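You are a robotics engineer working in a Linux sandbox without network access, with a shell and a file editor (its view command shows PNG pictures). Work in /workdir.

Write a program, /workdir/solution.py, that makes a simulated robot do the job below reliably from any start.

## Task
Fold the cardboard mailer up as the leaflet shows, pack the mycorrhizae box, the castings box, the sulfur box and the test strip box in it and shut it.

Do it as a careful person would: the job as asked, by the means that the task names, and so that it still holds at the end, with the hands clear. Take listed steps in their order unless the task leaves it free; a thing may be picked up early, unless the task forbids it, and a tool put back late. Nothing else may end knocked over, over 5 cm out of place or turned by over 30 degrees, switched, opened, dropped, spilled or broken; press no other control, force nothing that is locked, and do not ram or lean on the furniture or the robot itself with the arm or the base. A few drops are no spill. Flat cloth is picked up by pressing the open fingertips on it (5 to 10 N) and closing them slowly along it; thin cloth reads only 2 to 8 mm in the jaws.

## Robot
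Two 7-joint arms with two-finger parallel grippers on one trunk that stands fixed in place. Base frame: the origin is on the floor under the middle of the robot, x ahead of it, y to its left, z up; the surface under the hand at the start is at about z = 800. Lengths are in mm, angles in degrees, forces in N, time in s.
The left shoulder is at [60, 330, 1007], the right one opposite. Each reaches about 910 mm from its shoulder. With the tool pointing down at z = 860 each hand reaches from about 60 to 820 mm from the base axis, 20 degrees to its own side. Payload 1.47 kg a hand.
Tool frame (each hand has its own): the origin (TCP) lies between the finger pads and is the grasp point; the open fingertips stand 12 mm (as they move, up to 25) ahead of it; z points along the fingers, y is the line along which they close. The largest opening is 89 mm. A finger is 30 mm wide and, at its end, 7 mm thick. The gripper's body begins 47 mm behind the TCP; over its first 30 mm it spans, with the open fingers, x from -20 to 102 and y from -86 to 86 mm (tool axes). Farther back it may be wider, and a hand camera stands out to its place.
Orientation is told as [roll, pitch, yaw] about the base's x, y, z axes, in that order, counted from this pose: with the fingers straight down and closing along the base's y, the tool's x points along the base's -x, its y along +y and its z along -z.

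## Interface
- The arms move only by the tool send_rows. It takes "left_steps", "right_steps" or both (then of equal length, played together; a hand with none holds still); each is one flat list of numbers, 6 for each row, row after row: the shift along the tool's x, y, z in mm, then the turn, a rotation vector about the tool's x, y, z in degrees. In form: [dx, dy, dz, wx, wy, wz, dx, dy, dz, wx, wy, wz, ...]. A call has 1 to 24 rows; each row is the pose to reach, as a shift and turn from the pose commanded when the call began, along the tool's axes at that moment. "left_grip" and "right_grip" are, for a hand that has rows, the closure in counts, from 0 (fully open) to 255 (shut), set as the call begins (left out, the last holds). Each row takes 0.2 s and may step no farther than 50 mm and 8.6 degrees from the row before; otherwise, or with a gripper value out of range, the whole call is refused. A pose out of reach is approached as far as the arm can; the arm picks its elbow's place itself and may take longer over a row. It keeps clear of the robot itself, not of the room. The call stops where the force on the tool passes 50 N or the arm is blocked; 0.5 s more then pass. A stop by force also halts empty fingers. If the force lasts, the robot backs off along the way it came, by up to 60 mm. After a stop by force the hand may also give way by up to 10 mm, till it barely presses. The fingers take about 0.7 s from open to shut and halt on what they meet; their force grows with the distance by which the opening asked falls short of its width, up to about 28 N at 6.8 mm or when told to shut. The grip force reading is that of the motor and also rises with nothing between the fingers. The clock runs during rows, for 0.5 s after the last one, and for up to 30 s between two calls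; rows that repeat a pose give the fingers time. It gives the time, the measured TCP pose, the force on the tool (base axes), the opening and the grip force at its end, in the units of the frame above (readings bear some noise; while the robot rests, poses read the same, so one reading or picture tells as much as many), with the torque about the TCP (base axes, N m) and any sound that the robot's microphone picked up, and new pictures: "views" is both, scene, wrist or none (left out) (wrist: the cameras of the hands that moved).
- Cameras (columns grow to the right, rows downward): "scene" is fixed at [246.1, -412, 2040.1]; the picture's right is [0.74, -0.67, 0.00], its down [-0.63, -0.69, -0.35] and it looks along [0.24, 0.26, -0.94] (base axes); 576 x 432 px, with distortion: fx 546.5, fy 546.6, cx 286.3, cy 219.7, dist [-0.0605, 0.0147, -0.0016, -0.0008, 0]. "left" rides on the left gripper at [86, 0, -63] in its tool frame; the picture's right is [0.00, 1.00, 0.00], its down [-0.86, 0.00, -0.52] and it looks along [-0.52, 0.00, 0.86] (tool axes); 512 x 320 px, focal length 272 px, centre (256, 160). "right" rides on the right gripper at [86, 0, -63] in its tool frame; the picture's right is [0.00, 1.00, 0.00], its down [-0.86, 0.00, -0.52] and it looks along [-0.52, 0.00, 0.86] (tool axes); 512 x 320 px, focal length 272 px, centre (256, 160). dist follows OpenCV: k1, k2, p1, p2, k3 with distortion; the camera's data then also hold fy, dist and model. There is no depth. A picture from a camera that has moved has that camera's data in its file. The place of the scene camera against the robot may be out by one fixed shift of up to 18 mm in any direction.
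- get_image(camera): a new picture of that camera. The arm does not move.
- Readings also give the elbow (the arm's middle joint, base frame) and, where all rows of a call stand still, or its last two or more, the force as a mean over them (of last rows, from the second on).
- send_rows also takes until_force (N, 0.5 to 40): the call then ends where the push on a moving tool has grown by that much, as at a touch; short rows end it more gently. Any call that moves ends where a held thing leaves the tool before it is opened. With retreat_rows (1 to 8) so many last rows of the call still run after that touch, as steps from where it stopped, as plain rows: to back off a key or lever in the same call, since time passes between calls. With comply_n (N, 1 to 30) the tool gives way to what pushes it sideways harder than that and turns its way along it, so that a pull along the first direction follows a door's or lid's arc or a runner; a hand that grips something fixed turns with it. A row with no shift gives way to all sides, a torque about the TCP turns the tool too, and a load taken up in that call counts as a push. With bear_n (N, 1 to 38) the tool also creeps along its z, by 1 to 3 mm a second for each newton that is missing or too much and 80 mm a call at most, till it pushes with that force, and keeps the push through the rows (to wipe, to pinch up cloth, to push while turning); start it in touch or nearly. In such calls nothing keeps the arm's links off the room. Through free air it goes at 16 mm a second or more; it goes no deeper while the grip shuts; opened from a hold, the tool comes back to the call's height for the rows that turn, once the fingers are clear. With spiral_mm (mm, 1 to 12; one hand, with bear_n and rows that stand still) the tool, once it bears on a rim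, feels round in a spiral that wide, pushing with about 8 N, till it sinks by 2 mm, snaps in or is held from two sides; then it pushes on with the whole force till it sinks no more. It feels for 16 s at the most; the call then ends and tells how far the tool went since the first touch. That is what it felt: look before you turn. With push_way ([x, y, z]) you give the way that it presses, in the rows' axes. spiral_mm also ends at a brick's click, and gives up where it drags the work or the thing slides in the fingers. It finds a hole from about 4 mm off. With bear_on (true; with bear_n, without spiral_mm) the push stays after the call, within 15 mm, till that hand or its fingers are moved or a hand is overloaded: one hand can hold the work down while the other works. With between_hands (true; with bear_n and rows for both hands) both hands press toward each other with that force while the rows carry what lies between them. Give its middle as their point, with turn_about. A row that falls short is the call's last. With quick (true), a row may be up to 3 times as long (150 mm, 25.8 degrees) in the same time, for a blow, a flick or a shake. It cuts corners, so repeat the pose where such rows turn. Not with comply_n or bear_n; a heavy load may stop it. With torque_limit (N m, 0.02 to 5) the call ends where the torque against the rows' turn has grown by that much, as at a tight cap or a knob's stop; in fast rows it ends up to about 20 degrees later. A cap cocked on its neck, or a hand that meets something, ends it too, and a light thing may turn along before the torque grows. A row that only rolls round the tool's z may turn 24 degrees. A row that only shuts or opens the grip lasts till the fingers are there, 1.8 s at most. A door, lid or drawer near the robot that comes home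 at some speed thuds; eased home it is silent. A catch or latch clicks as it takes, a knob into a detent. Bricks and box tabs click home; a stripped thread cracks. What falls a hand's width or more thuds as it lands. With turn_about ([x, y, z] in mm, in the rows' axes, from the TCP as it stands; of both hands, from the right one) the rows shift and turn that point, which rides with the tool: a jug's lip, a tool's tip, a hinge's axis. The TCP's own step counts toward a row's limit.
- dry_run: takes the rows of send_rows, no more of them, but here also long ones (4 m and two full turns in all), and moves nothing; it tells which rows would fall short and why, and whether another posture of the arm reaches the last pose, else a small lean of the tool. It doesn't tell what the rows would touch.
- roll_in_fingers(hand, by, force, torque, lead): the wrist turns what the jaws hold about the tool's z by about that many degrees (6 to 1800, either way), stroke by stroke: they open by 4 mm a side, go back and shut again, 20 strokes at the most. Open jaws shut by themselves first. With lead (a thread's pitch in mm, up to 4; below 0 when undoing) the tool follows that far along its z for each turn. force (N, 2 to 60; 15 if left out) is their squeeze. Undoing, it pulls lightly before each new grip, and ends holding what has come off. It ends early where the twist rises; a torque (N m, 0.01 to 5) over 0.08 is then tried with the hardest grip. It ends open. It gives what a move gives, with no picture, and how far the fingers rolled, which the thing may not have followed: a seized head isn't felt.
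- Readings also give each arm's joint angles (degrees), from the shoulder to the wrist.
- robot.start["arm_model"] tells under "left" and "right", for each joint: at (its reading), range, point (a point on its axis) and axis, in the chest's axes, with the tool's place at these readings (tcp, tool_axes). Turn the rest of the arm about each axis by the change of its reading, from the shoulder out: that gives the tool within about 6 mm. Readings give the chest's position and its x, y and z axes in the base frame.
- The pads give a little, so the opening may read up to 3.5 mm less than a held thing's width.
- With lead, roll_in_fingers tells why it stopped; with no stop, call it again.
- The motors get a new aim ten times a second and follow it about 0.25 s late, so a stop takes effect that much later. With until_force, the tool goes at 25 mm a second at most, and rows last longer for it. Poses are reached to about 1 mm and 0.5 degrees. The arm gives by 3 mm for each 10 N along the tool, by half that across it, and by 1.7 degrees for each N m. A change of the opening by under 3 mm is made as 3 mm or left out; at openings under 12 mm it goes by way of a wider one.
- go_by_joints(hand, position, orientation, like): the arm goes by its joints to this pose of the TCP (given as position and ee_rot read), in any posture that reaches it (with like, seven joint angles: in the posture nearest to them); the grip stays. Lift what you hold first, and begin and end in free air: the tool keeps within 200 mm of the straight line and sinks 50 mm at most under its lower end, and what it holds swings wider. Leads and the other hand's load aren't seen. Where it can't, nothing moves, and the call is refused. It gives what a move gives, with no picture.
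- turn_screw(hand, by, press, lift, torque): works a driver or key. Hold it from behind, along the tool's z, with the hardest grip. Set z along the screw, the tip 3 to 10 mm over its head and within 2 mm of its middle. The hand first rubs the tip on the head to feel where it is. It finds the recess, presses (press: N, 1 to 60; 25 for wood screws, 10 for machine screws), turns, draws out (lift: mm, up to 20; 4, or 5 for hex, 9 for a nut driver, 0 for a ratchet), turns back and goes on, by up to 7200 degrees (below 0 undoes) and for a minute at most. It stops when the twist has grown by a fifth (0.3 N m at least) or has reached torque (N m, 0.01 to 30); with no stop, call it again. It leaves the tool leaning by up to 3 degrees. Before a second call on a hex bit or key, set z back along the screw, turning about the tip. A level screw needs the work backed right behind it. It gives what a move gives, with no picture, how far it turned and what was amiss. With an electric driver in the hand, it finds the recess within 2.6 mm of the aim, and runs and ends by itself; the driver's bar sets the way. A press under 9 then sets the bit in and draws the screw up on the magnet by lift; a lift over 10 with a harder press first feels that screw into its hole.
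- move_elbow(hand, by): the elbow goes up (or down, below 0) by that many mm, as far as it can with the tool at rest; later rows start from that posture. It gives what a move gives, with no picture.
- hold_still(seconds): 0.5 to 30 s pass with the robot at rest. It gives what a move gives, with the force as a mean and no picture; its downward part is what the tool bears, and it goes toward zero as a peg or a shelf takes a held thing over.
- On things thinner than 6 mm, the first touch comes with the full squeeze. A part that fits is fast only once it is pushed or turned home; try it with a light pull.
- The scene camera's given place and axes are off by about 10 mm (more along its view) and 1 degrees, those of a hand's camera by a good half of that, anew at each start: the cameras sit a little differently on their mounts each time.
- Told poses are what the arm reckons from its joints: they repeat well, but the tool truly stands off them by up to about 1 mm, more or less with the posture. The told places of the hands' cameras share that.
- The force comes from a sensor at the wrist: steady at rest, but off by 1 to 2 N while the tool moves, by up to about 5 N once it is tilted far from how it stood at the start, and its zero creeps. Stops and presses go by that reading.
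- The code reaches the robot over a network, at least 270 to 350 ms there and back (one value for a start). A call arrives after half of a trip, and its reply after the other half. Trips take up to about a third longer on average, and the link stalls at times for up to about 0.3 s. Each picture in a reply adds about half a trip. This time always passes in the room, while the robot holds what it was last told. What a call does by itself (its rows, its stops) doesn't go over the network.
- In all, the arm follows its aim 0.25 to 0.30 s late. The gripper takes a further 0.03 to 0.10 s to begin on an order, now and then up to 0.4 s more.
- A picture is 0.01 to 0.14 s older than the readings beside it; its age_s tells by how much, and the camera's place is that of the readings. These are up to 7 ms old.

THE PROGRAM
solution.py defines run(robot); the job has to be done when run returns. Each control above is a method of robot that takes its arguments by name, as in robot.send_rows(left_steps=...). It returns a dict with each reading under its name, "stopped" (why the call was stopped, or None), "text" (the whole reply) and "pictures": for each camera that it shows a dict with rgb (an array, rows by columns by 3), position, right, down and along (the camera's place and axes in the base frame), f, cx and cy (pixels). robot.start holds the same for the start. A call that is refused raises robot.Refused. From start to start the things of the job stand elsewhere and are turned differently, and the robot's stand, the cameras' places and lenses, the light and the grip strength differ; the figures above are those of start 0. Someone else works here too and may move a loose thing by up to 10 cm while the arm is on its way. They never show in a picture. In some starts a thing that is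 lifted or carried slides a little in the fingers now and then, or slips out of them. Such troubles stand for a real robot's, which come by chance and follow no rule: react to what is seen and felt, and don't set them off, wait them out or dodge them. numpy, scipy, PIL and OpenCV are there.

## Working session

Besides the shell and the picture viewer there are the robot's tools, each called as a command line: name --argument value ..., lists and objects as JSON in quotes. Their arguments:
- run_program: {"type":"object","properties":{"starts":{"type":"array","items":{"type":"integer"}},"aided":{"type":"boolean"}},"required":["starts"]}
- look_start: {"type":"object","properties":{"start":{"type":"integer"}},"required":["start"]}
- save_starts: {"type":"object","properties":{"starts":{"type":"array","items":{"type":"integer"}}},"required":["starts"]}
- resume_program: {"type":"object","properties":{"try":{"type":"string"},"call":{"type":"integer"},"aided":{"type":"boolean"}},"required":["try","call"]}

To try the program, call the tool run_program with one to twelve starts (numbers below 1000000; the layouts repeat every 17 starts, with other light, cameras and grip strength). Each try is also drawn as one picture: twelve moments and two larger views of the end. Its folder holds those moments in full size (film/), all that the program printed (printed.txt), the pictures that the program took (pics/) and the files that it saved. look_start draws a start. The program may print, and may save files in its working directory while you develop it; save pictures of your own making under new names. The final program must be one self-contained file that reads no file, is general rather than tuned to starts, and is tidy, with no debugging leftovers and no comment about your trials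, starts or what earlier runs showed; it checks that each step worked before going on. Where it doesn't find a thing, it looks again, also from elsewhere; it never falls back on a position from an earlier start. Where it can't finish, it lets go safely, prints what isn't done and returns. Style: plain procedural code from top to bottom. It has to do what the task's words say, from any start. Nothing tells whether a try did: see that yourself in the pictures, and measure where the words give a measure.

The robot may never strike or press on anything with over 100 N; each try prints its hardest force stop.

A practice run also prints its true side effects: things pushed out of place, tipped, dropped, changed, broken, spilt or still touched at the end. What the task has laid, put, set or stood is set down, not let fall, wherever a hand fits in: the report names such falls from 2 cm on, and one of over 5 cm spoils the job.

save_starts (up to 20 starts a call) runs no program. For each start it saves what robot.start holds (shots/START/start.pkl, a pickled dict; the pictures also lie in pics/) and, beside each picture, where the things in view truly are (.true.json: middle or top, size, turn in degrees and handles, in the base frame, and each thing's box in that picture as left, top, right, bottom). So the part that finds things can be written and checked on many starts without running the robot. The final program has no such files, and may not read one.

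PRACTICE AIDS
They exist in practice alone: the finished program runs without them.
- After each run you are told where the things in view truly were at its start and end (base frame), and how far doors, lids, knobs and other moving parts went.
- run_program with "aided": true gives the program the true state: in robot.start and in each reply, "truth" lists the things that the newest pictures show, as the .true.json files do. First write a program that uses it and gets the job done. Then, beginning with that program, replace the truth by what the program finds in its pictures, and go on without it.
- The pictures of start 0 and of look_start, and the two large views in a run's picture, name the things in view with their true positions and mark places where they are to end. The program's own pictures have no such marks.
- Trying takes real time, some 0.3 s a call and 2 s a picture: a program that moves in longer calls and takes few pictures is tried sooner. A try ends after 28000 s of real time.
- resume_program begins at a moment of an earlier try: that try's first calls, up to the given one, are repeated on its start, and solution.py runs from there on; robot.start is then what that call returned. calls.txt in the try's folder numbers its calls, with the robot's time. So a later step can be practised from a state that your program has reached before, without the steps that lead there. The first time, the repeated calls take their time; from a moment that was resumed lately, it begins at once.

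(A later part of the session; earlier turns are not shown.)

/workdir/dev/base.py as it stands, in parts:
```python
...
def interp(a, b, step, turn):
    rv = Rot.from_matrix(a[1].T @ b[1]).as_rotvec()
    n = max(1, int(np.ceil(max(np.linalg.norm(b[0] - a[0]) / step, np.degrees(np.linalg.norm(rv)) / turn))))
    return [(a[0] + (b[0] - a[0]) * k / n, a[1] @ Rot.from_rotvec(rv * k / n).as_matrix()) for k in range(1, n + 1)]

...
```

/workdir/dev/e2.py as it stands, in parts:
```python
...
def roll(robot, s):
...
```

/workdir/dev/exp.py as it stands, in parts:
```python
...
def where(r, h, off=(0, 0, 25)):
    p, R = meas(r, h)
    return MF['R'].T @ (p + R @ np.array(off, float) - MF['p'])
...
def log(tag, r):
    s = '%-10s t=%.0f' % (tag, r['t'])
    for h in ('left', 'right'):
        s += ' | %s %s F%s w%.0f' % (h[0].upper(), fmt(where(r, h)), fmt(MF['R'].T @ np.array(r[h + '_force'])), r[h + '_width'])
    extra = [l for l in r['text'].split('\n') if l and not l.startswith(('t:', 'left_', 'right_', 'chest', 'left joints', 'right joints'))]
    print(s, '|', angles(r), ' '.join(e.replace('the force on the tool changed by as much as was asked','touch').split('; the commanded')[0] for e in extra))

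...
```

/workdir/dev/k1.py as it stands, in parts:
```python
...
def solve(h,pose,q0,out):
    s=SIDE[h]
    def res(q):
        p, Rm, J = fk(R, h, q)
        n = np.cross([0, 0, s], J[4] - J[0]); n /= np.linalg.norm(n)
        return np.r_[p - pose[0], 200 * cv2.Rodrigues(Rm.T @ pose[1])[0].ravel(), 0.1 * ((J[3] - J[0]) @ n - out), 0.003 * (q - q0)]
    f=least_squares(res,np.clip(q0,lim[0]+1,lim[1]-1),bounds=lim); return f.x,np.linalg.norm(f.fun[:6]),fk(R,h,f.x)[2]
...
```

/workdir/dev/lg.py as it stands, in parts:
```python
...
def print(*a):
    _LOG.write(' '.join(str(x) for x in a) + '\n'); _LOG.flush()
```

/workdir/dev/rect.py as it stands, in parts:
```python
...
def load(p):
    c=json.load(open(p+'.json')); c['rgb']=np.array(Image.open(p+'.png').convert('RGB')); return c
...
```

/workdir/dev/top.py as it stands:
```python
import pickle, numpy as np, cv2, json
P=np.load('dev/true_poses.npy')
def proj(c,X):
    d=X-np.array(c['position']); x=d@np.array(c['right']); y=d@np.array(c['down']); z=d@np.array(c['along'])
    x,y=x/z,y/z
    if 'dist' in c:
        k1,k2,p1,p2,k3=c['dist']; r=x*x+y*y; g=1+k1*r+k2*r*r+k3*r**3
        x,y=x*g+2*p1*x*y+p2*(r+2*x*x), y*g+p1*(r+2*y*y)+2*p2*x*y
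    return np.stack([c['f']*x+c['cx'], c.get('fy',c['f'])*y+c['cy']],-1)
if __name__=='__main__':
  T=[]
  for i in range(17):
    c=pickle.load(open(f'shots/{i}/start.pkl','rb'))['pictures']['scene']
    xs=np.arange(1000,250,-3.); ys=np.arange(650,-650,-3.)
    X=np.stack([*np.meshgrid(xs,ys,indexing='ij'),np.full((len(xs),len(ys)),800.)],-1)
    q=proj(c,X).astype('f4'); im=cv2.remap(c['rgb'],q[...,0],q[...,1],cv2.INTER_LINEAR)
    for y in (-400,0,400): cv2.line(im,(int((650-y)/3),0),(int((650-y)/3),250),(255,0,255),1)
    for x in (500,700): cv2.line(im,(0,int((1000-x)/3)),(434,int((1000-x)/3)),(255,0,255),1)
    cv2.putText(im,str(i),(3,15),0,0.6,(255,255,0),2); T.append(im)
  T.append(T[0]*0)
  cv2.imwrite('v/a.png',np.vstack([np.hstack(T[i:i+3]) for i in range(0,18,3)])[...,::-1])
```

View /workdir/v/a.png

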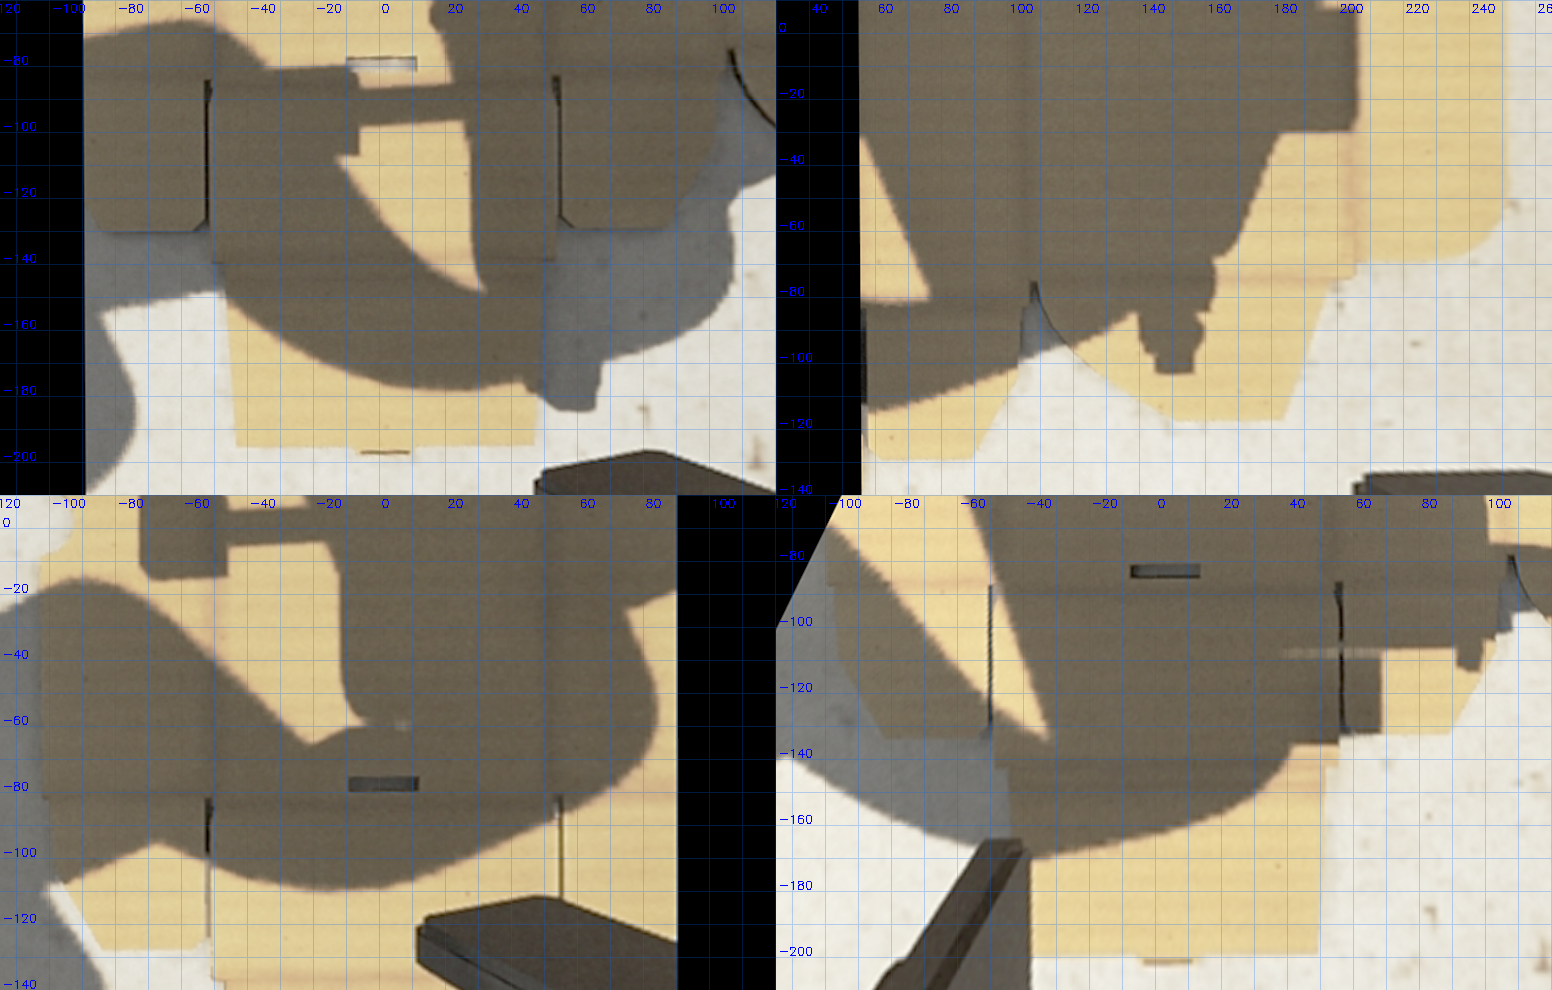

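View /workdir/v/b.png

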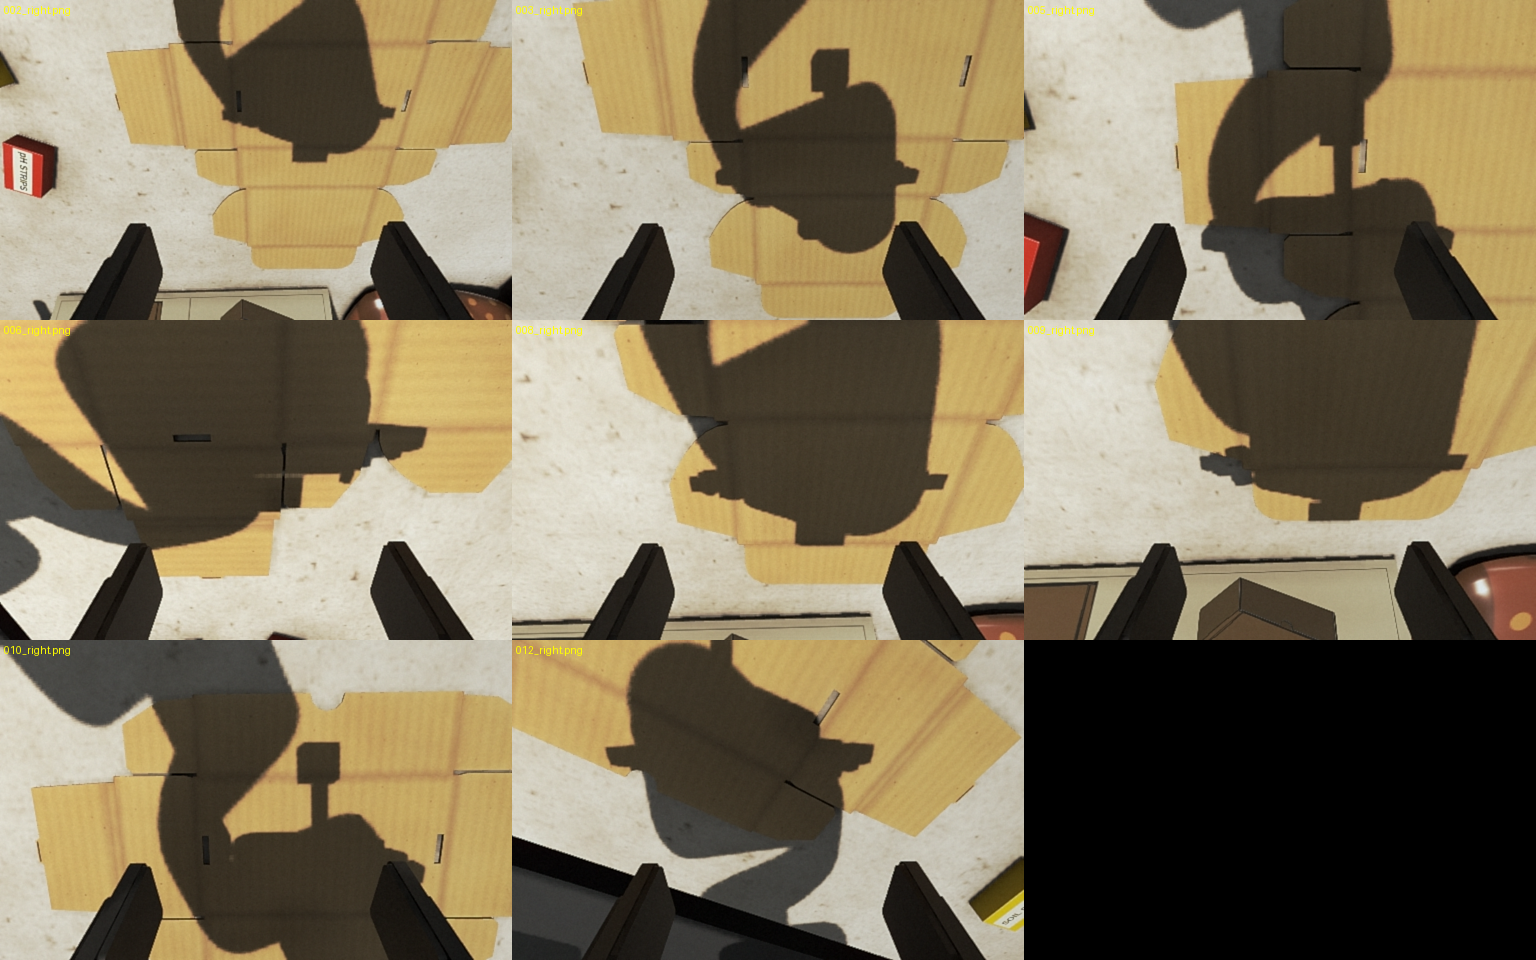

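```bash
cd /workdir; cat > dev/v1.py <<'EOF'
import pickle, numpy as np, cv2, sys
T=[]
for i in range(17):
    P=pickle.load(open(f'shots/{i}/start.pkl','rb'))['pictures']
    row=[]
    for c in ('left',):
        im=P[c]['rgb'].astype('f4'); b=cv2.GaussianBlur(im,(0,0),0.7)
        ch=np.log((b[...,0]+4)/(b[...,2]+4))
        v=cv2.applyColorMap(np.clip((ch+0.3)/1.3*255,0,255).astype('u1'),cv2.COLORMAP_TURBO)[...,::-1]
        t=cv2.resize(np.hstack([P[c]['rgb'],v]),None,fx=0.5,fy=0.5,interpolation=cv2.INTER_AREA); cv2.putText(t,str(i),(3,15),0,0.6,(255,255,0),2); T.append(t)
T.append(T[0]*0)
cv2.imwrite('v/a.png',np.vstack([np.hstack(T[i:i+3]) for i in range(0,18,3)])[...,::-1])
EOF
python3 dev/v1.py; python3 dev/top.py; cp v/a.png v/b.png; python3 dev/v1.py
```

```text
(no output)
```

View /workdir/v/a.png

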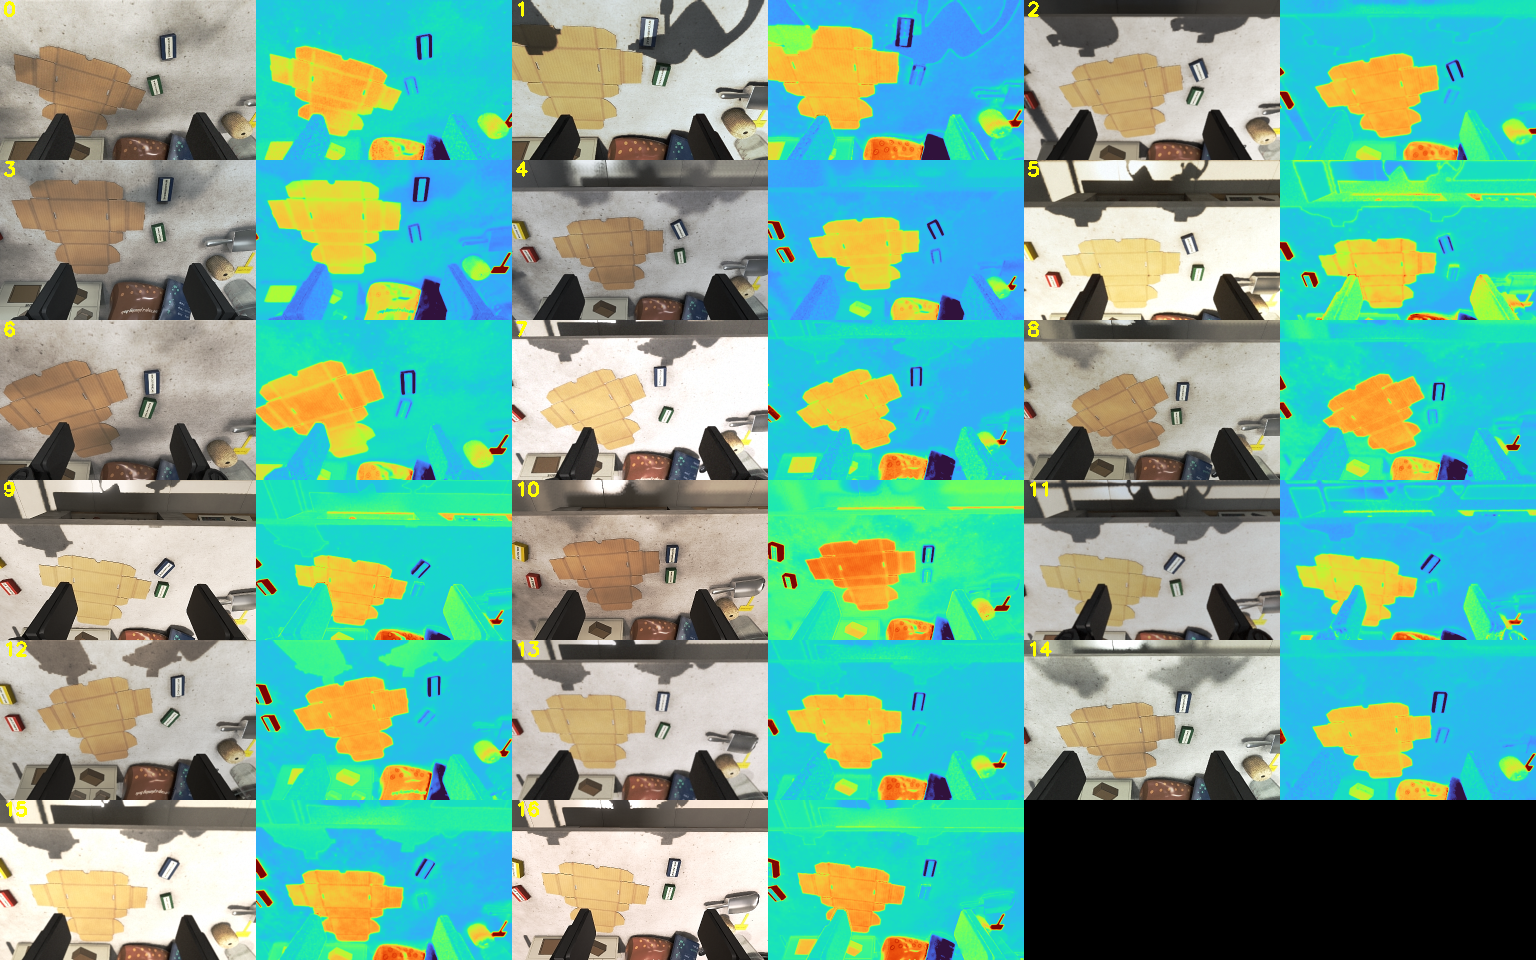

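View /workdir/v/b.png

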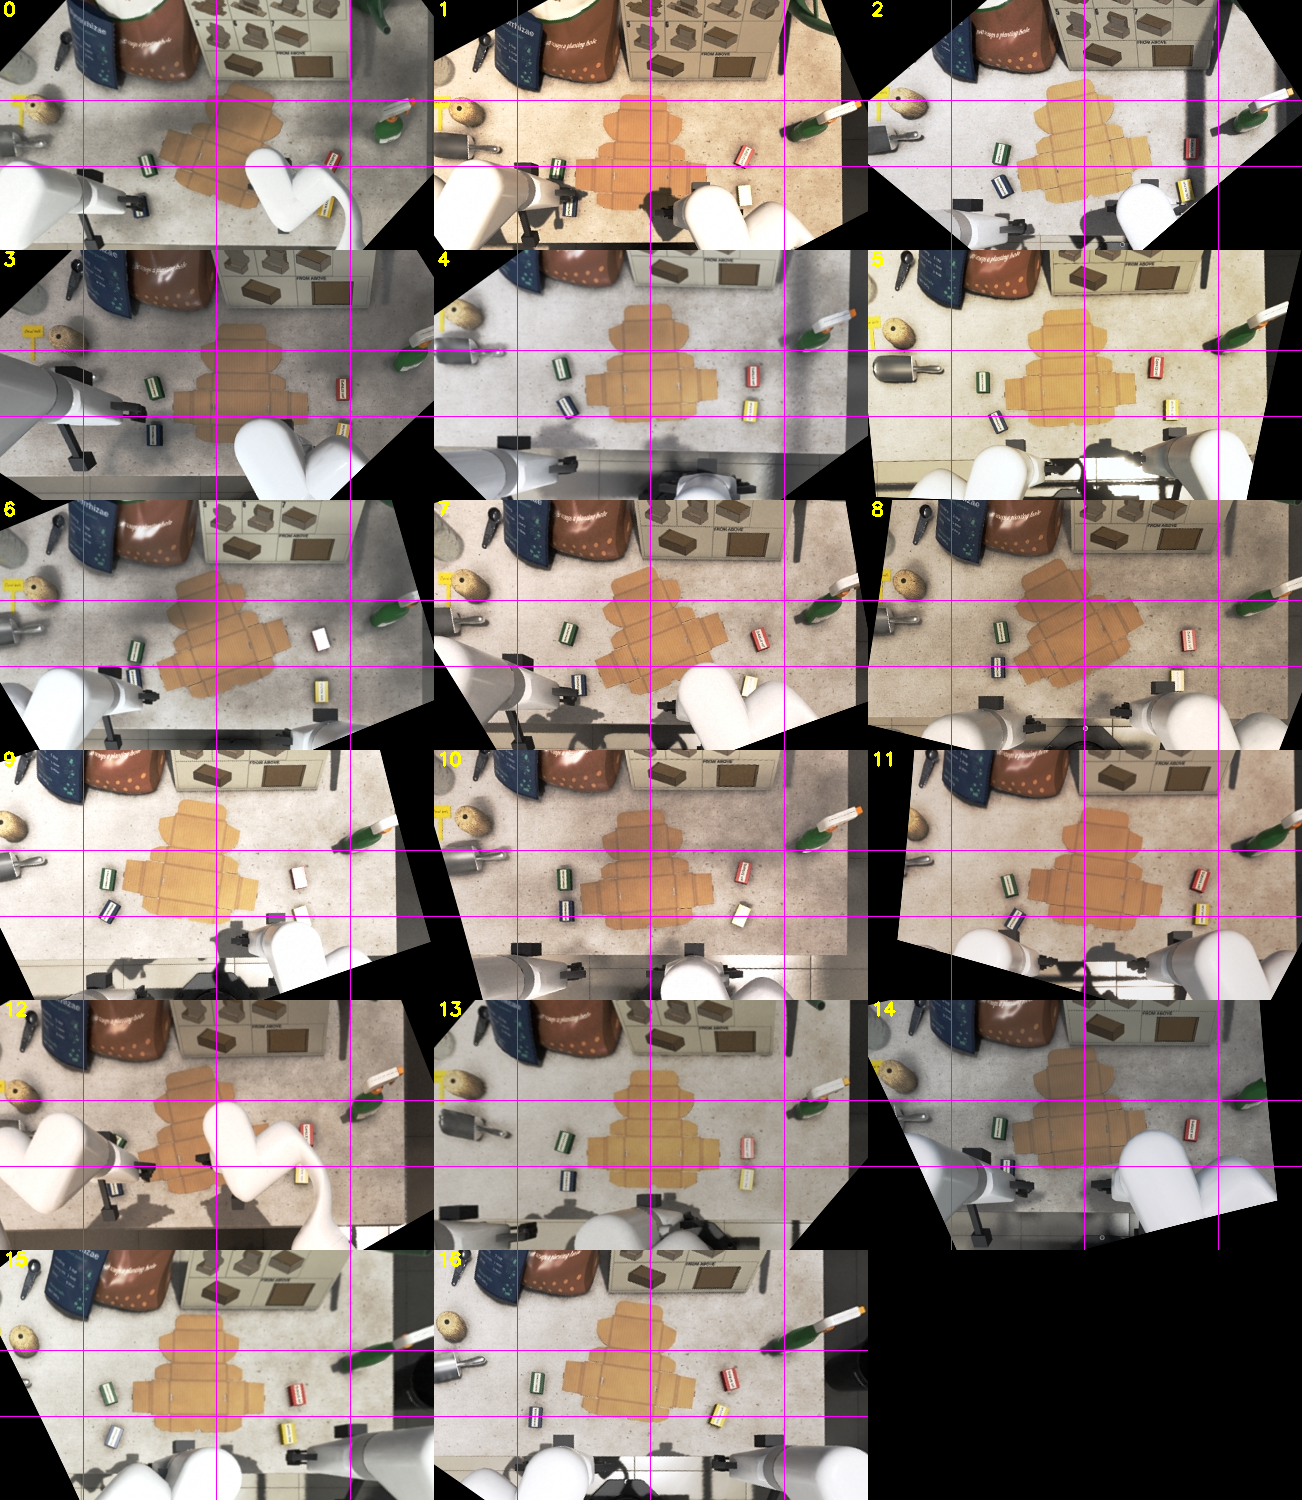

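```bash
mkdir -p /workdir/src; cd /workdir; cat > src/a_head.py <<'EOF'
"""Folds the cardboard mailer, packs the four boxes in it and shuts it.

Places on the mailer are given as (u, v, z): u from the middle of its floor toward the lid, v to
the left, z up from the table. A side s is 1 for the left hand and -1 for the right one.
"""
import re

import cv2
import numpy as np
from scipy.optimize import least_squares
from scipy.spatial.transform import Rotation

HAND = {1: 'left', -1: 'right'}
DOWN = np.diag([-1.0, 1.0, -1.0])
TABLE = 800.0

# Jaw opening, the grip counts that give it, and how far the fingertips then stand ahead of the TCP.
OPENINGS = [0, 7.7, 19.2, 37.2, 54.4, 72.4, 89.2]
COUNTS = [255, 230, 200, 150, 100, 50, 0]
REACHES = [25, 25.4, 25.9, 25.0, 22.6, 18.3, 11.5]

# The flat blank. Each panel: the panel it hangs on, a point and the direction of its crease, its outline.
PANELS = {
    'floor': (None, (0, 0), (0, 1), [(-51.6, -88.3), (51.5, -88.3), (51.5, 88.3), (-51.6, 88.3)]),
    'front': ('floor', (-51.6, 0), (0, 1), [(-51.6, -85), (-104.7, -85), (-104.7, 85), (-51.6, 85)]),
    'back': ('floor', (51.5, 0), (0, -1), [(51.5, -85), (104.6, -85), (104.6, 85), (51.5, 85)]),
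    'lid': ('back', (104.6, 0), (0, -1), [(104.6, -77), (203.8, -77), (203.8, 77), (104.6, 77)]),
    'tuck': ('lid', (203.8, 0), (0, -1), [(203.8, -71), (235, -71), (245, -66), (250, -55),
                                         (250, 55), (245, 66), (235, 71), (203.8, 71)]),
}
EAR = [(53.5, 85), (53.5, 127), (57, 131.5), (87, 131.5), (101, 103), (101, 85)]
for part, parent, crease, outline in (
        ('front ear', 'front', 85, [(-u, v) for u, v in EAR]),
        ('back ear', 'back', 85, EAR),
        ('wing', 'lid', 77, [(105.5, 77), (108, 86), (116, 97), (130, 109), (146, 118), (180, 118), (196, 77)]),
        ('wall', 'floor', 88.3, [(-52.5, 88.3), (-52.5, 141.3), (52.5, 141.3), (52.5, 88.3)]),
        ('rim', '{} wall', 141.3, [(-49.5, 141.3), (-49.5, 148), (49.5, 148), (49.5, 141.3)]),
        ('lining', '{} rim', 148, [(-49.5, 148), (-46, 198.5), (46, 198.5), (49.5, 148)])):
    for sign, word in HAND.items():
        PANELS[f'{word} {part}'] = (parent.format(word), (0, sign * crease), (sign, 0),
                                    [(u, sign * v) for u, v in outline])

# What is known of the room: the mailer's place, each crease's angle, each hand camera's error, the boxes' places.
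KNOWN = dict.fromkeys(['x', 'y', 'yaw', *PANELS], 0.0)
KNOWN.update({(word, k): 0.0 for word in HAND.values() for k in range(6)})
AIM = {}
LAST = {}


# ---------------------------------------------------------------- geometry

def turn(*vector):
    """Rotation matrix of a rotation vector in degrees."""
    return cv2.Rodrigues(np.radians(np.array(vector, float)))[0]


def sincos(angle):
    return np.sin(np.radians(angle)), np.cos(np.radians(angle))


def reach(width):
    return float(np.interp(width, OPENINGS, REACHES))


def measured(s):
    """The hand's pose, as (position, axes), at the last reading."""
    angles = LAST[HAND[s] + '_ee_rot']
    return np.array(LAST[HAND[s] + '_position']), Rotation.from_euler('xyz', angles, degrees=True).as_matrix() @ DOWN


def opening(s):
    return LAST[HAND[s] + '_width']

EOF
cat > src/c_sight.py <<'EOF'

# ---------------------------------------------------------------- sight

def mailer_solids(known):
    """The corners of each panel, as a slab 3 mm thick, in the base frame."""
    placed = {None: (turn(0, 0, known['yaw']), np.array([known['x'], known['y'], TABLE]))}
    solids = {}
    for name, (parent, point, axis, outline) in PANELS.items():
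        axes, origin = placed[parent]
        bent, point = turn(axis[0] * known[name], axis[1] * known[name], 0), np.array([*point, 1.5])
        axes, origin = placed[name] = axes @ bent, origin + axes @ (point - bent @ point)
        solids[name] = np.array([(u, v, z) for z in (0, 3) for u, v in outline]) @ axes.T + origin
    return solids


def hand_solids(looking):
    """Generous hulls round the fingers, and round the body of the hand that is not looking."""
    solids = []
    for s in HAND:
        (position, axes), half = measured(s), opening(s) / 2
        tip = reach(opening(s)) + 2
        hulls = [[(x, side * y, z) for x in (-19, 19) for y, z in ((half - 3, tip), (half + 11, tip), (half - 3, -47), (half + 42, -47))]
                 for side in (1, -1)]
        if s != looking:
            hulls.append([(x, y, z) for x in (-45, 45) for y in (-60, 60) for z in (-45, -260)])
            hulls.append([(x, y, z) for x in (0, 115) for y in (-30, 30) for z in (-45, -110)])
        solids += [np.array(hull) @ axes.T + position for hull in hulls]
    return solids


def project(view, points, known=KNOWN):
    error = [known[view['hand'], k] for k in range(6)]
    seen = ((points - view['position']) @ view['axes'] - error[:3]) @ turn(*error[3:])
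    return view['f'] * seen[..., :2] / np.maximum(seen[..., 2:], 5) + view['centre']


def paint(shape, outlines):
    mask = np.zeros(shape, np.uint8)
    for outline in outlines:
        cv2.fillConvexPoly(mask, cv2.convexHull(np.round(np.clip(outline, -2e3, 2e3) * 16).astype(np.int32)), 1, shift=4)
    return mask


def sample(image, places, outside=0):
    return cv2.remap(image, places.astype(np.float32), None, cv2.INTER_LINEAR, borderValue=outside)


def read_picture(s, picture):
    """A hand camera's picture as log colours against the table's, with the camera's place and what the hands leave free."""
    colour = np.log(cv2.GaussianBlur(picture['rgb'].astype(np.float32), (0, 0), 0.7) + 5)
    colour -= np.median(colour[colour[..., 2] >= np.percentile(colour[..., 2], 80)], axis=0)
    view = {'hand': HAND[s], 'colour': colour, 'position': np.array(picture['position']), 'f': picture['f'],
            'axes': np.array([picture['right'], picture['down'], picture['along']]).T,
            'centre': np.array([picture['cx'], picture['cy']]) - 0.5}
    view['free'] = 1 - paint(colour.shape[:2], [project(view, solid) for solid in hand_solids(s)])
    return view


def card_tint(colour):
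    return colour[..., 0] - colour[..., 2]


def outline_points(view, solids):
    """Points on the solids' common outline: their place, outward normal, and the two corners they lie between."""
    corners = [project(view, solid).astype(np.float32) for solid in solids.values()]
    covered = paint(view['free'].shape, corners)
    found, first = [], 0
    for pixels in corners:
        hull = cv2.convexHull(pixels, returnPoints=False).ravel()
        for i, j in zip(hull, np.roll(hull, -1)):
            edge = pixels[j] - pixels[i]
            length = np.linalg.norm(edge)
            for at in np.arange(2.5, min(length, 1500) - 2, 3):
                found.append([*(pixels[i] + edge * at / length), edge[1] / length, -edge[0] / length, first + i, first + j])
        first += len(pixels)
    found = np.array(found).reshape(-1, 6)
    across = found[:, None, :2] + found[:, None, 2:4] * np.array([-3, 2, 4])[:, None]
    return found[sample(view['free'], across).all(1) & ~sample(covered, across[:, 1:]).any(1)]


def find_edges(tint, points, span):
    """How far out along each normal the tint falls to the table's; NaN where it does not within the span."""
    offsets = np.arange(-span - 2, span + 2.1, 0.5)
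    profile = sample(tint, points[:, None, :2] + points[:, None, 2:4] * offsets[:, None], np.nan)
    inside, outside = (profile[:, :-8] + profile[:, 2:-6]) / 2, (profile[:, 6:-2] + profile[:, 8:]) / 2
    fall = np.nan_to_num(inside - outside)
    score = fall * ((outside < 0.25) & (inside > 0.2)) / (1 + (offsets[4:-4] / span) ** 2 / 2)
    rows, best = np.arange(len(points)), np.clip(score.argmax(1), 1, fall.shape[1] - 2)
    before, peak, after = (fall[rows, best + k] for k in (-1, 0, 1))
    between = np.clip((after - before) / np.maximum(2 * (2 * peak - before - after), 1e-6), -1, 1)
    return np.where(score[rows, best] > 0.12, offsets[4:-4][best] + between / 2, np.nan)


def fit(views, model, tint, loose, spans=(14, 8, 4, 3)):
    """Moves the loose entries of KNOWN (name: how far it may well be off) till the model's outline lies on the
    edges in the views. Returns the share of the outline that was found there."""
    names, spread = list(loose), np.array(list(loose.values()), float)
    start = np.array([KNOWN[name] for name in names])
    tints = [tint(view['colour']) for view in views]
    change = np.zeros(len(names))

    def misfit(change, matches):
        known = {**KNOWN, **dict(zip(names, start + change * spread))}
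        corners, parts = np.vstack(list(model(known).values())), []
        for view, (places, first, second) in zip(views, matches):
            pixels = project(view, corners, known)
            edge, arm = pixels[second] - pixels[first], places - pixels[first]
            parts.append((edge[:, 0] * arm[:, 1] - edge[:, 1] * arm[:, 0]) / np.linalg.norm(edge, axis=1))
        return np.concatenate(parts)

    for span in spans:
        matches, expected = [], 0
        for view, image in zip(views, tints):
            points = outline_points(view, model(KNOWN))
            expected += len(points)
            offset = find_edges(image, points, span) if len(points) else np.zeros(0)
            points, offset = points[np.isfinite(offset)], offset[np.isfinite(offset)]
            matches.append((points[:, :2] + points[:, 2:4] * offset[:, None], *points[:, 4:].T.astype(int)))
        errors = misfit(change, matches)
        slopes = np.array([misfit(change + step, matches) - errors for step in 0.01 * np.eye(len(names))]).T / 0.01
        step = np.zeros(len(names))
        for scale in np.geomspace(span, span / 5, 8):
            weights = 0.3 / (1 + ((errors + slopes @ step) / scale) ** 2)
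            step = -np.linalg.solve(slopes.T * weights @ slopes + np.eye(len(names)), slopes.T * weights @ errors + change)
        change += step
        KNOWN.update(zip(names, start + change * spread))
    return np.sum(np.abs(errors + slopes @ step) < 1.5) / max(expected, 20)

EOF
cat > dev/vt.py <<'EOF'
import json, pickle, sys, time, glob
from PIL import Image
exec(open('/workdir/src/a_head.py').read()); exec(open('/workdir/src/c_sight.py').read())
def load(p, s, other=((0,0,3000),(0,0,0))):
    c=json.load(open(p+'.json')); c['rgb']=np.array(Image.open(p+'.png').convert('RGB'))
    A=np.array([c['right'],c['down'],c['along']]).T@np.array([[0,1,0],[-.857,0,-.515],[-.515,0,.857]])
    LAST[HAND[s]+'_position']=np.array(c['position'])-A@[86,0,-63]; LAST[HAND[s]+'_ee_rot']=Rotation.from_matrix(A@DOWN.T).as_euler('xyz',degrees=True); LAST[HAND[s]+'_width']=89
    LAST[HAND[-s]+'_position'],LAST[HAND[-s]+'_ee_rot']=other; LAST[HAND[-s]+'_width']=89
    LAST[HAND[-s]+'_position']=np.array(c['position'])+np.array(c['down'])*3000+np.array(c['along'])*500
    v=read_picture(s,c); v['rgb']=c['rgb']; return v
def draw(v, model, tint, k=2):
    im=cv2.resize((255*(v['rgb']/255.)**0.7*(0.6+0.4*v['free'][...,None])).astype('u1'),None,fx=k,fy=k,interpolation=cv2.INTER_CUBIC)
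    P=outline_points(v,model(KNOWN))
    if len(P):
      o=find_edges(tint(v['colour']),P,3)
      for p,d in zip(P,o):
        cv2.circle(im,tuple(np.round(((p[:2]+.5)*k-.5)*8).astype(int)),8,(0,200,0) if abs(d)<0.7 else (0,80,255) if abs(d)<1.5 else (255,0,0),-1,cv2.LINE_AA,3)
    return im
def sheet(ims, cols, f='/workdir/v/a.png'):
    ims=list(ims)+[ims[0]*0]*(-len(ims)%cols)
    Image.fromarray(np.vstack([np.hstack(ims[i:i+cols]) for i in range(0,len(ims),cols)])).save(f)
def rect(v,lim,s,z=3,grid=10):
    u=np.arange(lim[0],lim[1],1/s); w=np.arange(lim[3],lim[2],-1/s); U,V=np.meshgrid(u,w)
    P=np.stack([U,V,U*0+z],-1)@turn(0,0,KNOWN['yaw']).T+[KNOWN['x'],KNOWN['y'],800]
    im=cv2.remap(v['rgb'],project(v,P).astype('f4'),None,cv2.INTER_CUBIC); im=(255*(im/255.)**0.6).astype('u1')
    for n,(_,_,_,o) in PANELS.items():
        cv2.polylines(im,[np.round((np.array(o)-[lim[0],lim[3]])*[s,-s]*8).astype('i4')],True,(255,0,0),1,cv2.LINE_AA,3)
    return im
EOF
cat > dev/v2.py <<'EOF'
exec(open('/workdir/dev/vt.py').read())
V=[load(f[:-4],-1) for f in sorted(glob.glob('/workdir/runs/018_start1/pics/0*_right.png'))[1:]]
for sel in (range(8),(0,3,7),(1,6),(2,4,5,6)):
    KNOWN.update({('right',k):0 for k in range(6)}); KNOWN.update(x=486,y=20,yaw=-1)
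    t=time.time()
    q=fit([V[i] for i in sel],mailer_solids,card_tint,{'x':20,'y':20,'yaw':5,**{('right',k):(5 if k<3 else 0.6) for k in range(6)}},(20,14,8,4,3,3))
    print(sel,round(q,2),np.round([KNOWN[k] for k in ['x','y','yaw']+[('right',k) for k in range(6)]],2),round(time.time()-t,2))
    if len(sel)==8:
        sheet([draw(v,mailer_solids,card_tint,1.5) for v in V],2)
        sheet([rect(V[2],(-115,120,-210,-60),3.3),rect(V[4],(30,265,-140,10),3.3),rect(V[6],(-115,120,-140,10),3.3),rect(V[3],(-115,120,-210,-60),3.3)],2,'/workdir/v/b.png')
EOF
python3 dev/v2.py
```

```text
range(0, 8) 0.82 [ 4.8327e+02  2.2960e+01 -2.3400e+00 -4.7000e-01 -7.3000e-01 -1.9800e+00
  2.2000e-01 -7.2000e-01  4.0000e-01] 1.35
(0, 3, 7) 0.86 [ 4.8322e+02  2.2970e+01 -2.3600e+00 -1.4600e+00 -5.7000e-01 -2.0400e+00
  2.6000e-01 -4.8000e-01  4.1000e-01] 0.54
(1, 6) 0.83 [ 4.8491e+02  2.3560e+01 -2.4400e+00 -5.0000e-01  1.4800e+00 -1.3900e+00
  3.5000e-01 -6.6000e-01  5.6000e-01] 0.16
(2, 4, 5, 6) 0.79 [ 4.8056e+02  2.3460e+01 -2.2500e+00  4.9000e-01 -4.4400e+00 -2.4800e+00
 -1.4000e-01 -8.8000e-01  3.5000e-01] 0.81
```

View /workdir/v/b.png

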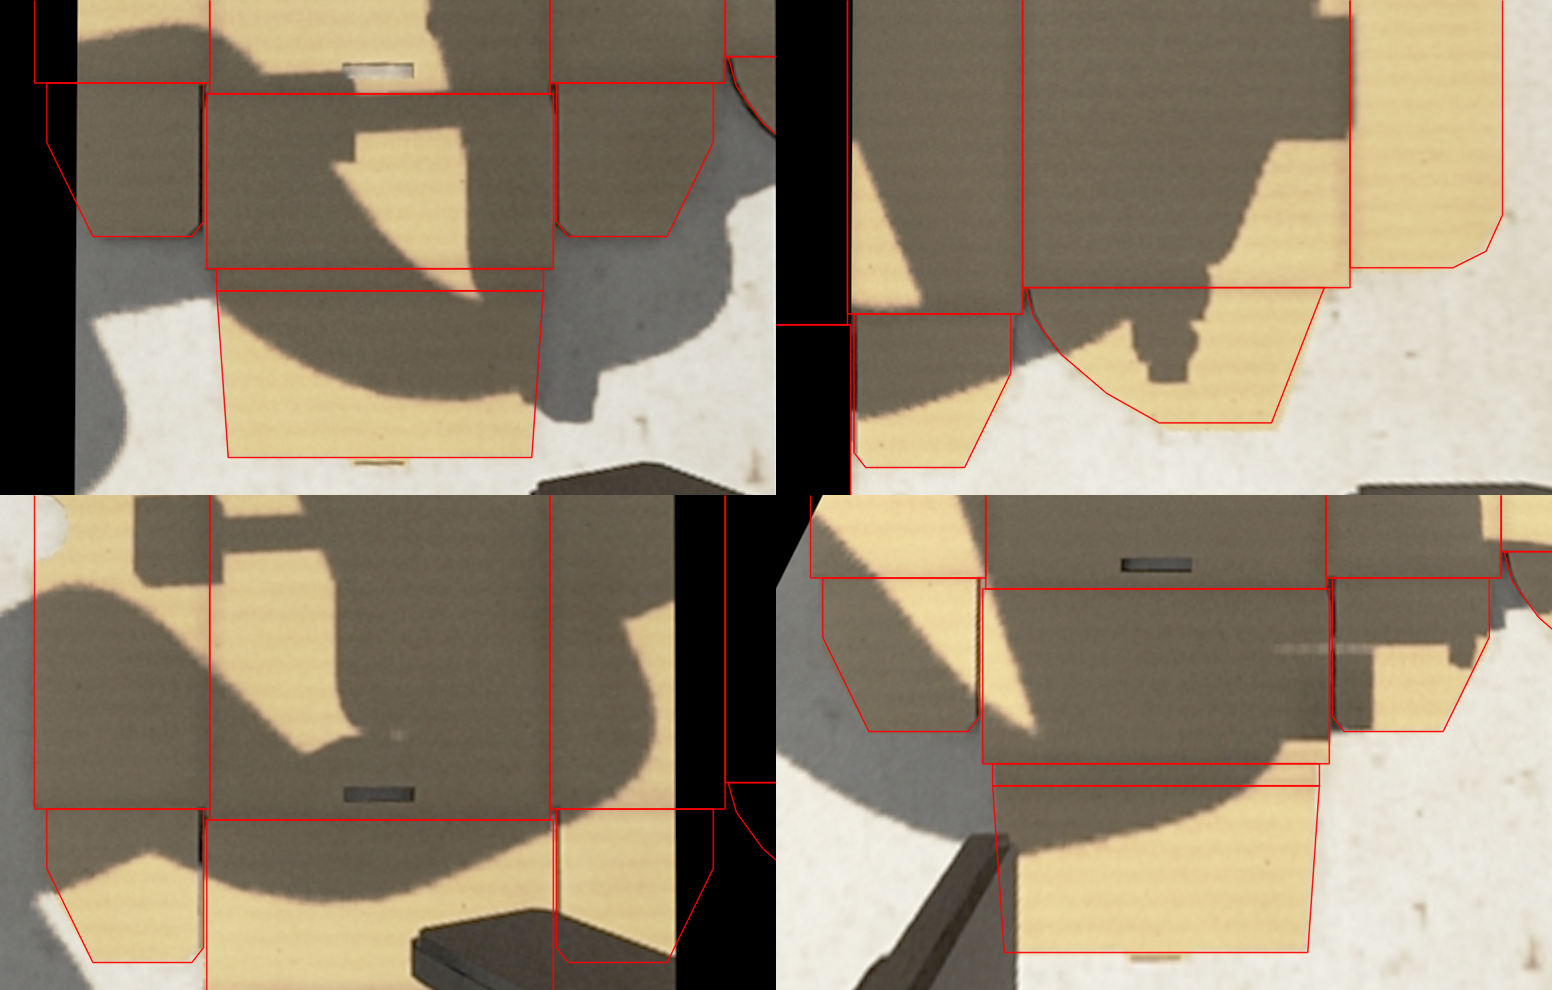

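```bash
cd /workdir; cat > dev/v3.py <<'EOF'
exec(open('/workdir/dev/vt.py').read())
np.set_printoptions(suppress=True,linewidth=200)
V=[load(f[:-4],-1) for f in sorted(glob.glob('/workdir/runs/018_start1/pics/0*_right.png'))[1:]]
KNOWN.update(x=486,y=20,yaw=-1)
q=fit(V,mailer_solids,card_tint,{'x':20,'y':20,'yaw':5,**{('right',k):(5 if k<3 else 0.6) for k in range(6)}},(20,14,8,4,3,3))
print(round(q,2),np.round([KNOWN[k] for k in ['x','y','yaw']+[('right',k) for k in range(6)]],2))
S=mailer_solids(KNOWN); lab=[(n.replace('left ','').replace('right ',''),(o[k%len(o)][0],abs(o[k%len(o)][1]))) for n,(_,_,_,o) in PANELS.items() for k in range(2*len(o))]
C=np.vstack(list(S.values())); E={}
for v in V:
    P=outline_points(v,S); o=find_edges(card_tint(v['colour']),P,5)
    for p,d in zip(P,o):
        if np.isfinite(d):
            i,j=int(p[4]),int(p[5]); mm=np.linalg.norm(C[i]-C[j])/np.linalg.norm(project(v,C[i])-project(v,C[j]))
            z=(C[i]-v['position'])@v['axes'][:,2]/v['f']
            a,b=sorted([lab[i][1],lab[j][1]]); ii=i if lab[i][1]==a else j; jj=i+j-ii
            t=np.linalg.norm(p[:2]-project(v,C[ii]))/np.linalg.norm(project(v,C[jj])-project(v,C[ii]))
            E.setdefault((lab[i][0],a,b),[]).append((d*z,t))
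for k,e in sorted(E.items()):
    e=np.array(e)
    if len(e)>5: print(k,len(e),np.round([np.median(e[:,0]),np.std(e[:,0])],2),np.round(np.polyval(np.polyfit(e[:,1],e[:,0],1),[0,1]),1))
EOF
python3 dev/v3.py
```

```text
0.82 [483.27  22.96  -2.34  -0.47  -0.73  -1.98   0.22  -0.72   0.4 ]
('back ear', (57, 131.5), (87, 131.5)) 89 [-0.01  0.23] [ 0.  -0.1]
('back ear', (87, 131.5), (101, 103)) 89 [0.11 0.56] [-0.7  0.8]
('back ear', (101, 85), (101, 103)) 48 [0.17 0.57] [ 0.8 -0.5]
('front', (-104.7, 85), (-104.7, 85)) 162 [0.03 0.32] [-0.1  0.2]
('front ear', (-101, 85), (-101, 103)) 32 [0.78 0.57] [1.6 0.4]
('front ear', (-101, 103), (-87, 131.5)) 56 [0.63 0.8 ] [ 1.9 -0.3]
('front ear', (-87, 131.5), (-57, 131.5)) 81 [0.08 0.39] [0.1 0.1]
('lid', (104.6, 77), (203.8, 77)) 12 [0.54 0.42] [19.7 -0.2]
('lid', (203.8, 77), (203.8, 77)) 8 [0.2  0.65] [0.9 0.2]
('lining', (-49.5, 148), (-46, 198.5)) 91 [-0.51  0.31] [-0.8 -0.3]
('lining', (-46, 198.5), (46, 198.5)) 240 [-0.2   1.07] [0.3 0.3]
('lining', (46, 198.5), (49.5, 148)) 111 [-0.89  0.37] [-0.6 -1.3]
('rim', (-49.5, 141.3), (-49.5, 148)) 11 [-0.63  0.26] [-0.7 -0.7]
('rim', (49.5, 141.3), (49.5, 148)) 10 [-1.27  0.22] [-1.1 -1.5]
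('tuck', (203.8, 71), (235, 71)) 42 [0.89 0.57] [1.3 0.5]
('tuck', (235, 71), (245, 66)) 12 [-0.37  0.55] [ 0.5 -0.8]
('tuck', (245, 66), (250, 55)) 18 [-0.13  0.34] [-0.6  0.2]
('tuck', (250, 55), (250, 55)) 103 [0.09 0.29] [-0.1  0.3]
('wall', (-52.5, 88.3), (-52.5, 141.3)) 24 [0.48 0.33] [2.5 0.3]
('wall', (-52.5, 141.3), (52.5, 141.3)) 8 [0.08 0.38] [ 0.4 -0. ]
('wall', (52.5, 88.3), (52.5, 141.3)) 28 [-0.08  0.36] [ 0.9 -0.3]
('wing', (108, 86), (116, 97)) 32 [-0.3   0.36] [-0.6 -0.1]
('wing', (116, 97), (130, 109)) 47 [0.04 0.35] [0.  0.1]
('wing', (130, 109), (146, 118)) 37 [0.15 0.35] [-0.   0.4]
('wing', (146, 118), (180, 118)) 75 [1.72 0.3 ] [1.7 1.8]
('wing', (180, 118), (196, 77)) 117 [1.07 0.51] [1.5 0.8]
```

```bash
cd /workdir; python3 - <<'EOF'
s=open('src/a_head.py').read()
s=s.replace("[(203.8, -71), (235, -71), (245, -66), (250, -55),\n                                         (250, 55), (245, 66), (235, 71), (203.8, 71)]","[(203.8, -72), (235, -71.5), (244.5, -66), (250, -55),\n                                         (250, 55), (244.5, 66), (235, 71.5), (203.8, 72)]")
s=s.replace("(87, 131.5), (101, 103), (101, 85)]","(87.3, 131.5), (101.5, 102), (101.5, 85)]")
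s=s.replace("(108, 86), (116, 97), (130, 109), (146, 118), (180, 118), (196, 77)]","(108, 85.5), (116, 96.7), (130, 109), (148, 119.7), (181, 119.7), (197, 77)]")
s=s.replace("52.5","52.7").replace("49.5","48.8").replace("(-46, 198.5), (46, 198.5)","(-45.2, 198.4), (45.2, 198.4)")
open('src/a_head.py','w').write(s)
EOF
python3 dev/v3.py | head -1; cat > dev/v4.py <<'EOF'
exec(open('/workdir/dev/vt.py').read())
N=['mycorrhizae box','castings box','sulfur box','test strip box']; crops={n:[] for n in N}
plot=np.full((900,900,3),255,'u1'); col={N[0]:(0,0,255),N[1]:(0,160,0),N[2]:(200,180,0),N[3]:(255,0,0)}
for i in range(17):
    r=pickle.load(open(f'/workdir/shots/{i}/start.pkl','rb')); LAST.update(r)
    for s in (1,-1):
        v=read_picture(s,r['pictures'][HAND[s]]); T=json.load(open(f'/workdir/shots/{i}/pics/000_{HAND[s]}.true.json'))['things']
        for t in T:
            if t['name'] in N and (N.index(t['name'])<2)==(s==1):
                l,tp,rr,b=t['box']; cx,cy=(l+rr)//2,(tp+b)//2
                c=cv2.getRectSubPix(r['pictures'][HAND[s]]['rgb'],(60,72),(cx,cy)); crops[t['name']].append(cv2.resize(c,None,fx=1.5,fy=1.5,interpolation=cv2.INTER_CUBIC))
                k=v['colour'][max(tp,0):b,max(l,0):rr].reshape(-1,3)
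                for p in k[::3]: cv2.circle(plot,(int(450+200*(p[0]-p[1])),int(600-200*(p[1]-p[2]))),0,col[t['name']])
            if t['name']=='cardboard mailer':
                l,tp,rr,b=t['box']; k=v['colour'][max(tp,0):b,max(l,0):rr].reshape(-1,3)
                for p in k[::40]: cv2.circle(plot,(int(450+200*(p[0]-p[1])),int(600-200*(p[1]-p[2]))),0,(0,0,0))
for g in np.arange(-2,2.6,0.5): cv2.line(plot,(int(450+200*g),0),(int(450+200*g),900),(200,200,200) if g else (0,0,0)); cv2.line(plot,(0,int(600-200*g)),(900,int(600-200*g)),(200,200,200) if g else (0,0,0))
A=np.vstack([np.hstack((crops[n]+[crops[n][0]*0]*17)[:17]) for n in N]); P=np.full((700,A.shape[1],3),255,'u1'); P[:,:900]=plot[100:800]
Image.fromarray(np.vstack([A,P])).save('/workdir/v/a.png')
EOF
python3 dev/v4.py
```

```text
0.93 [483.14  22.9   -2.32  -0.65  -0.46  -1.95   0.27  -0.7    0.42]
```

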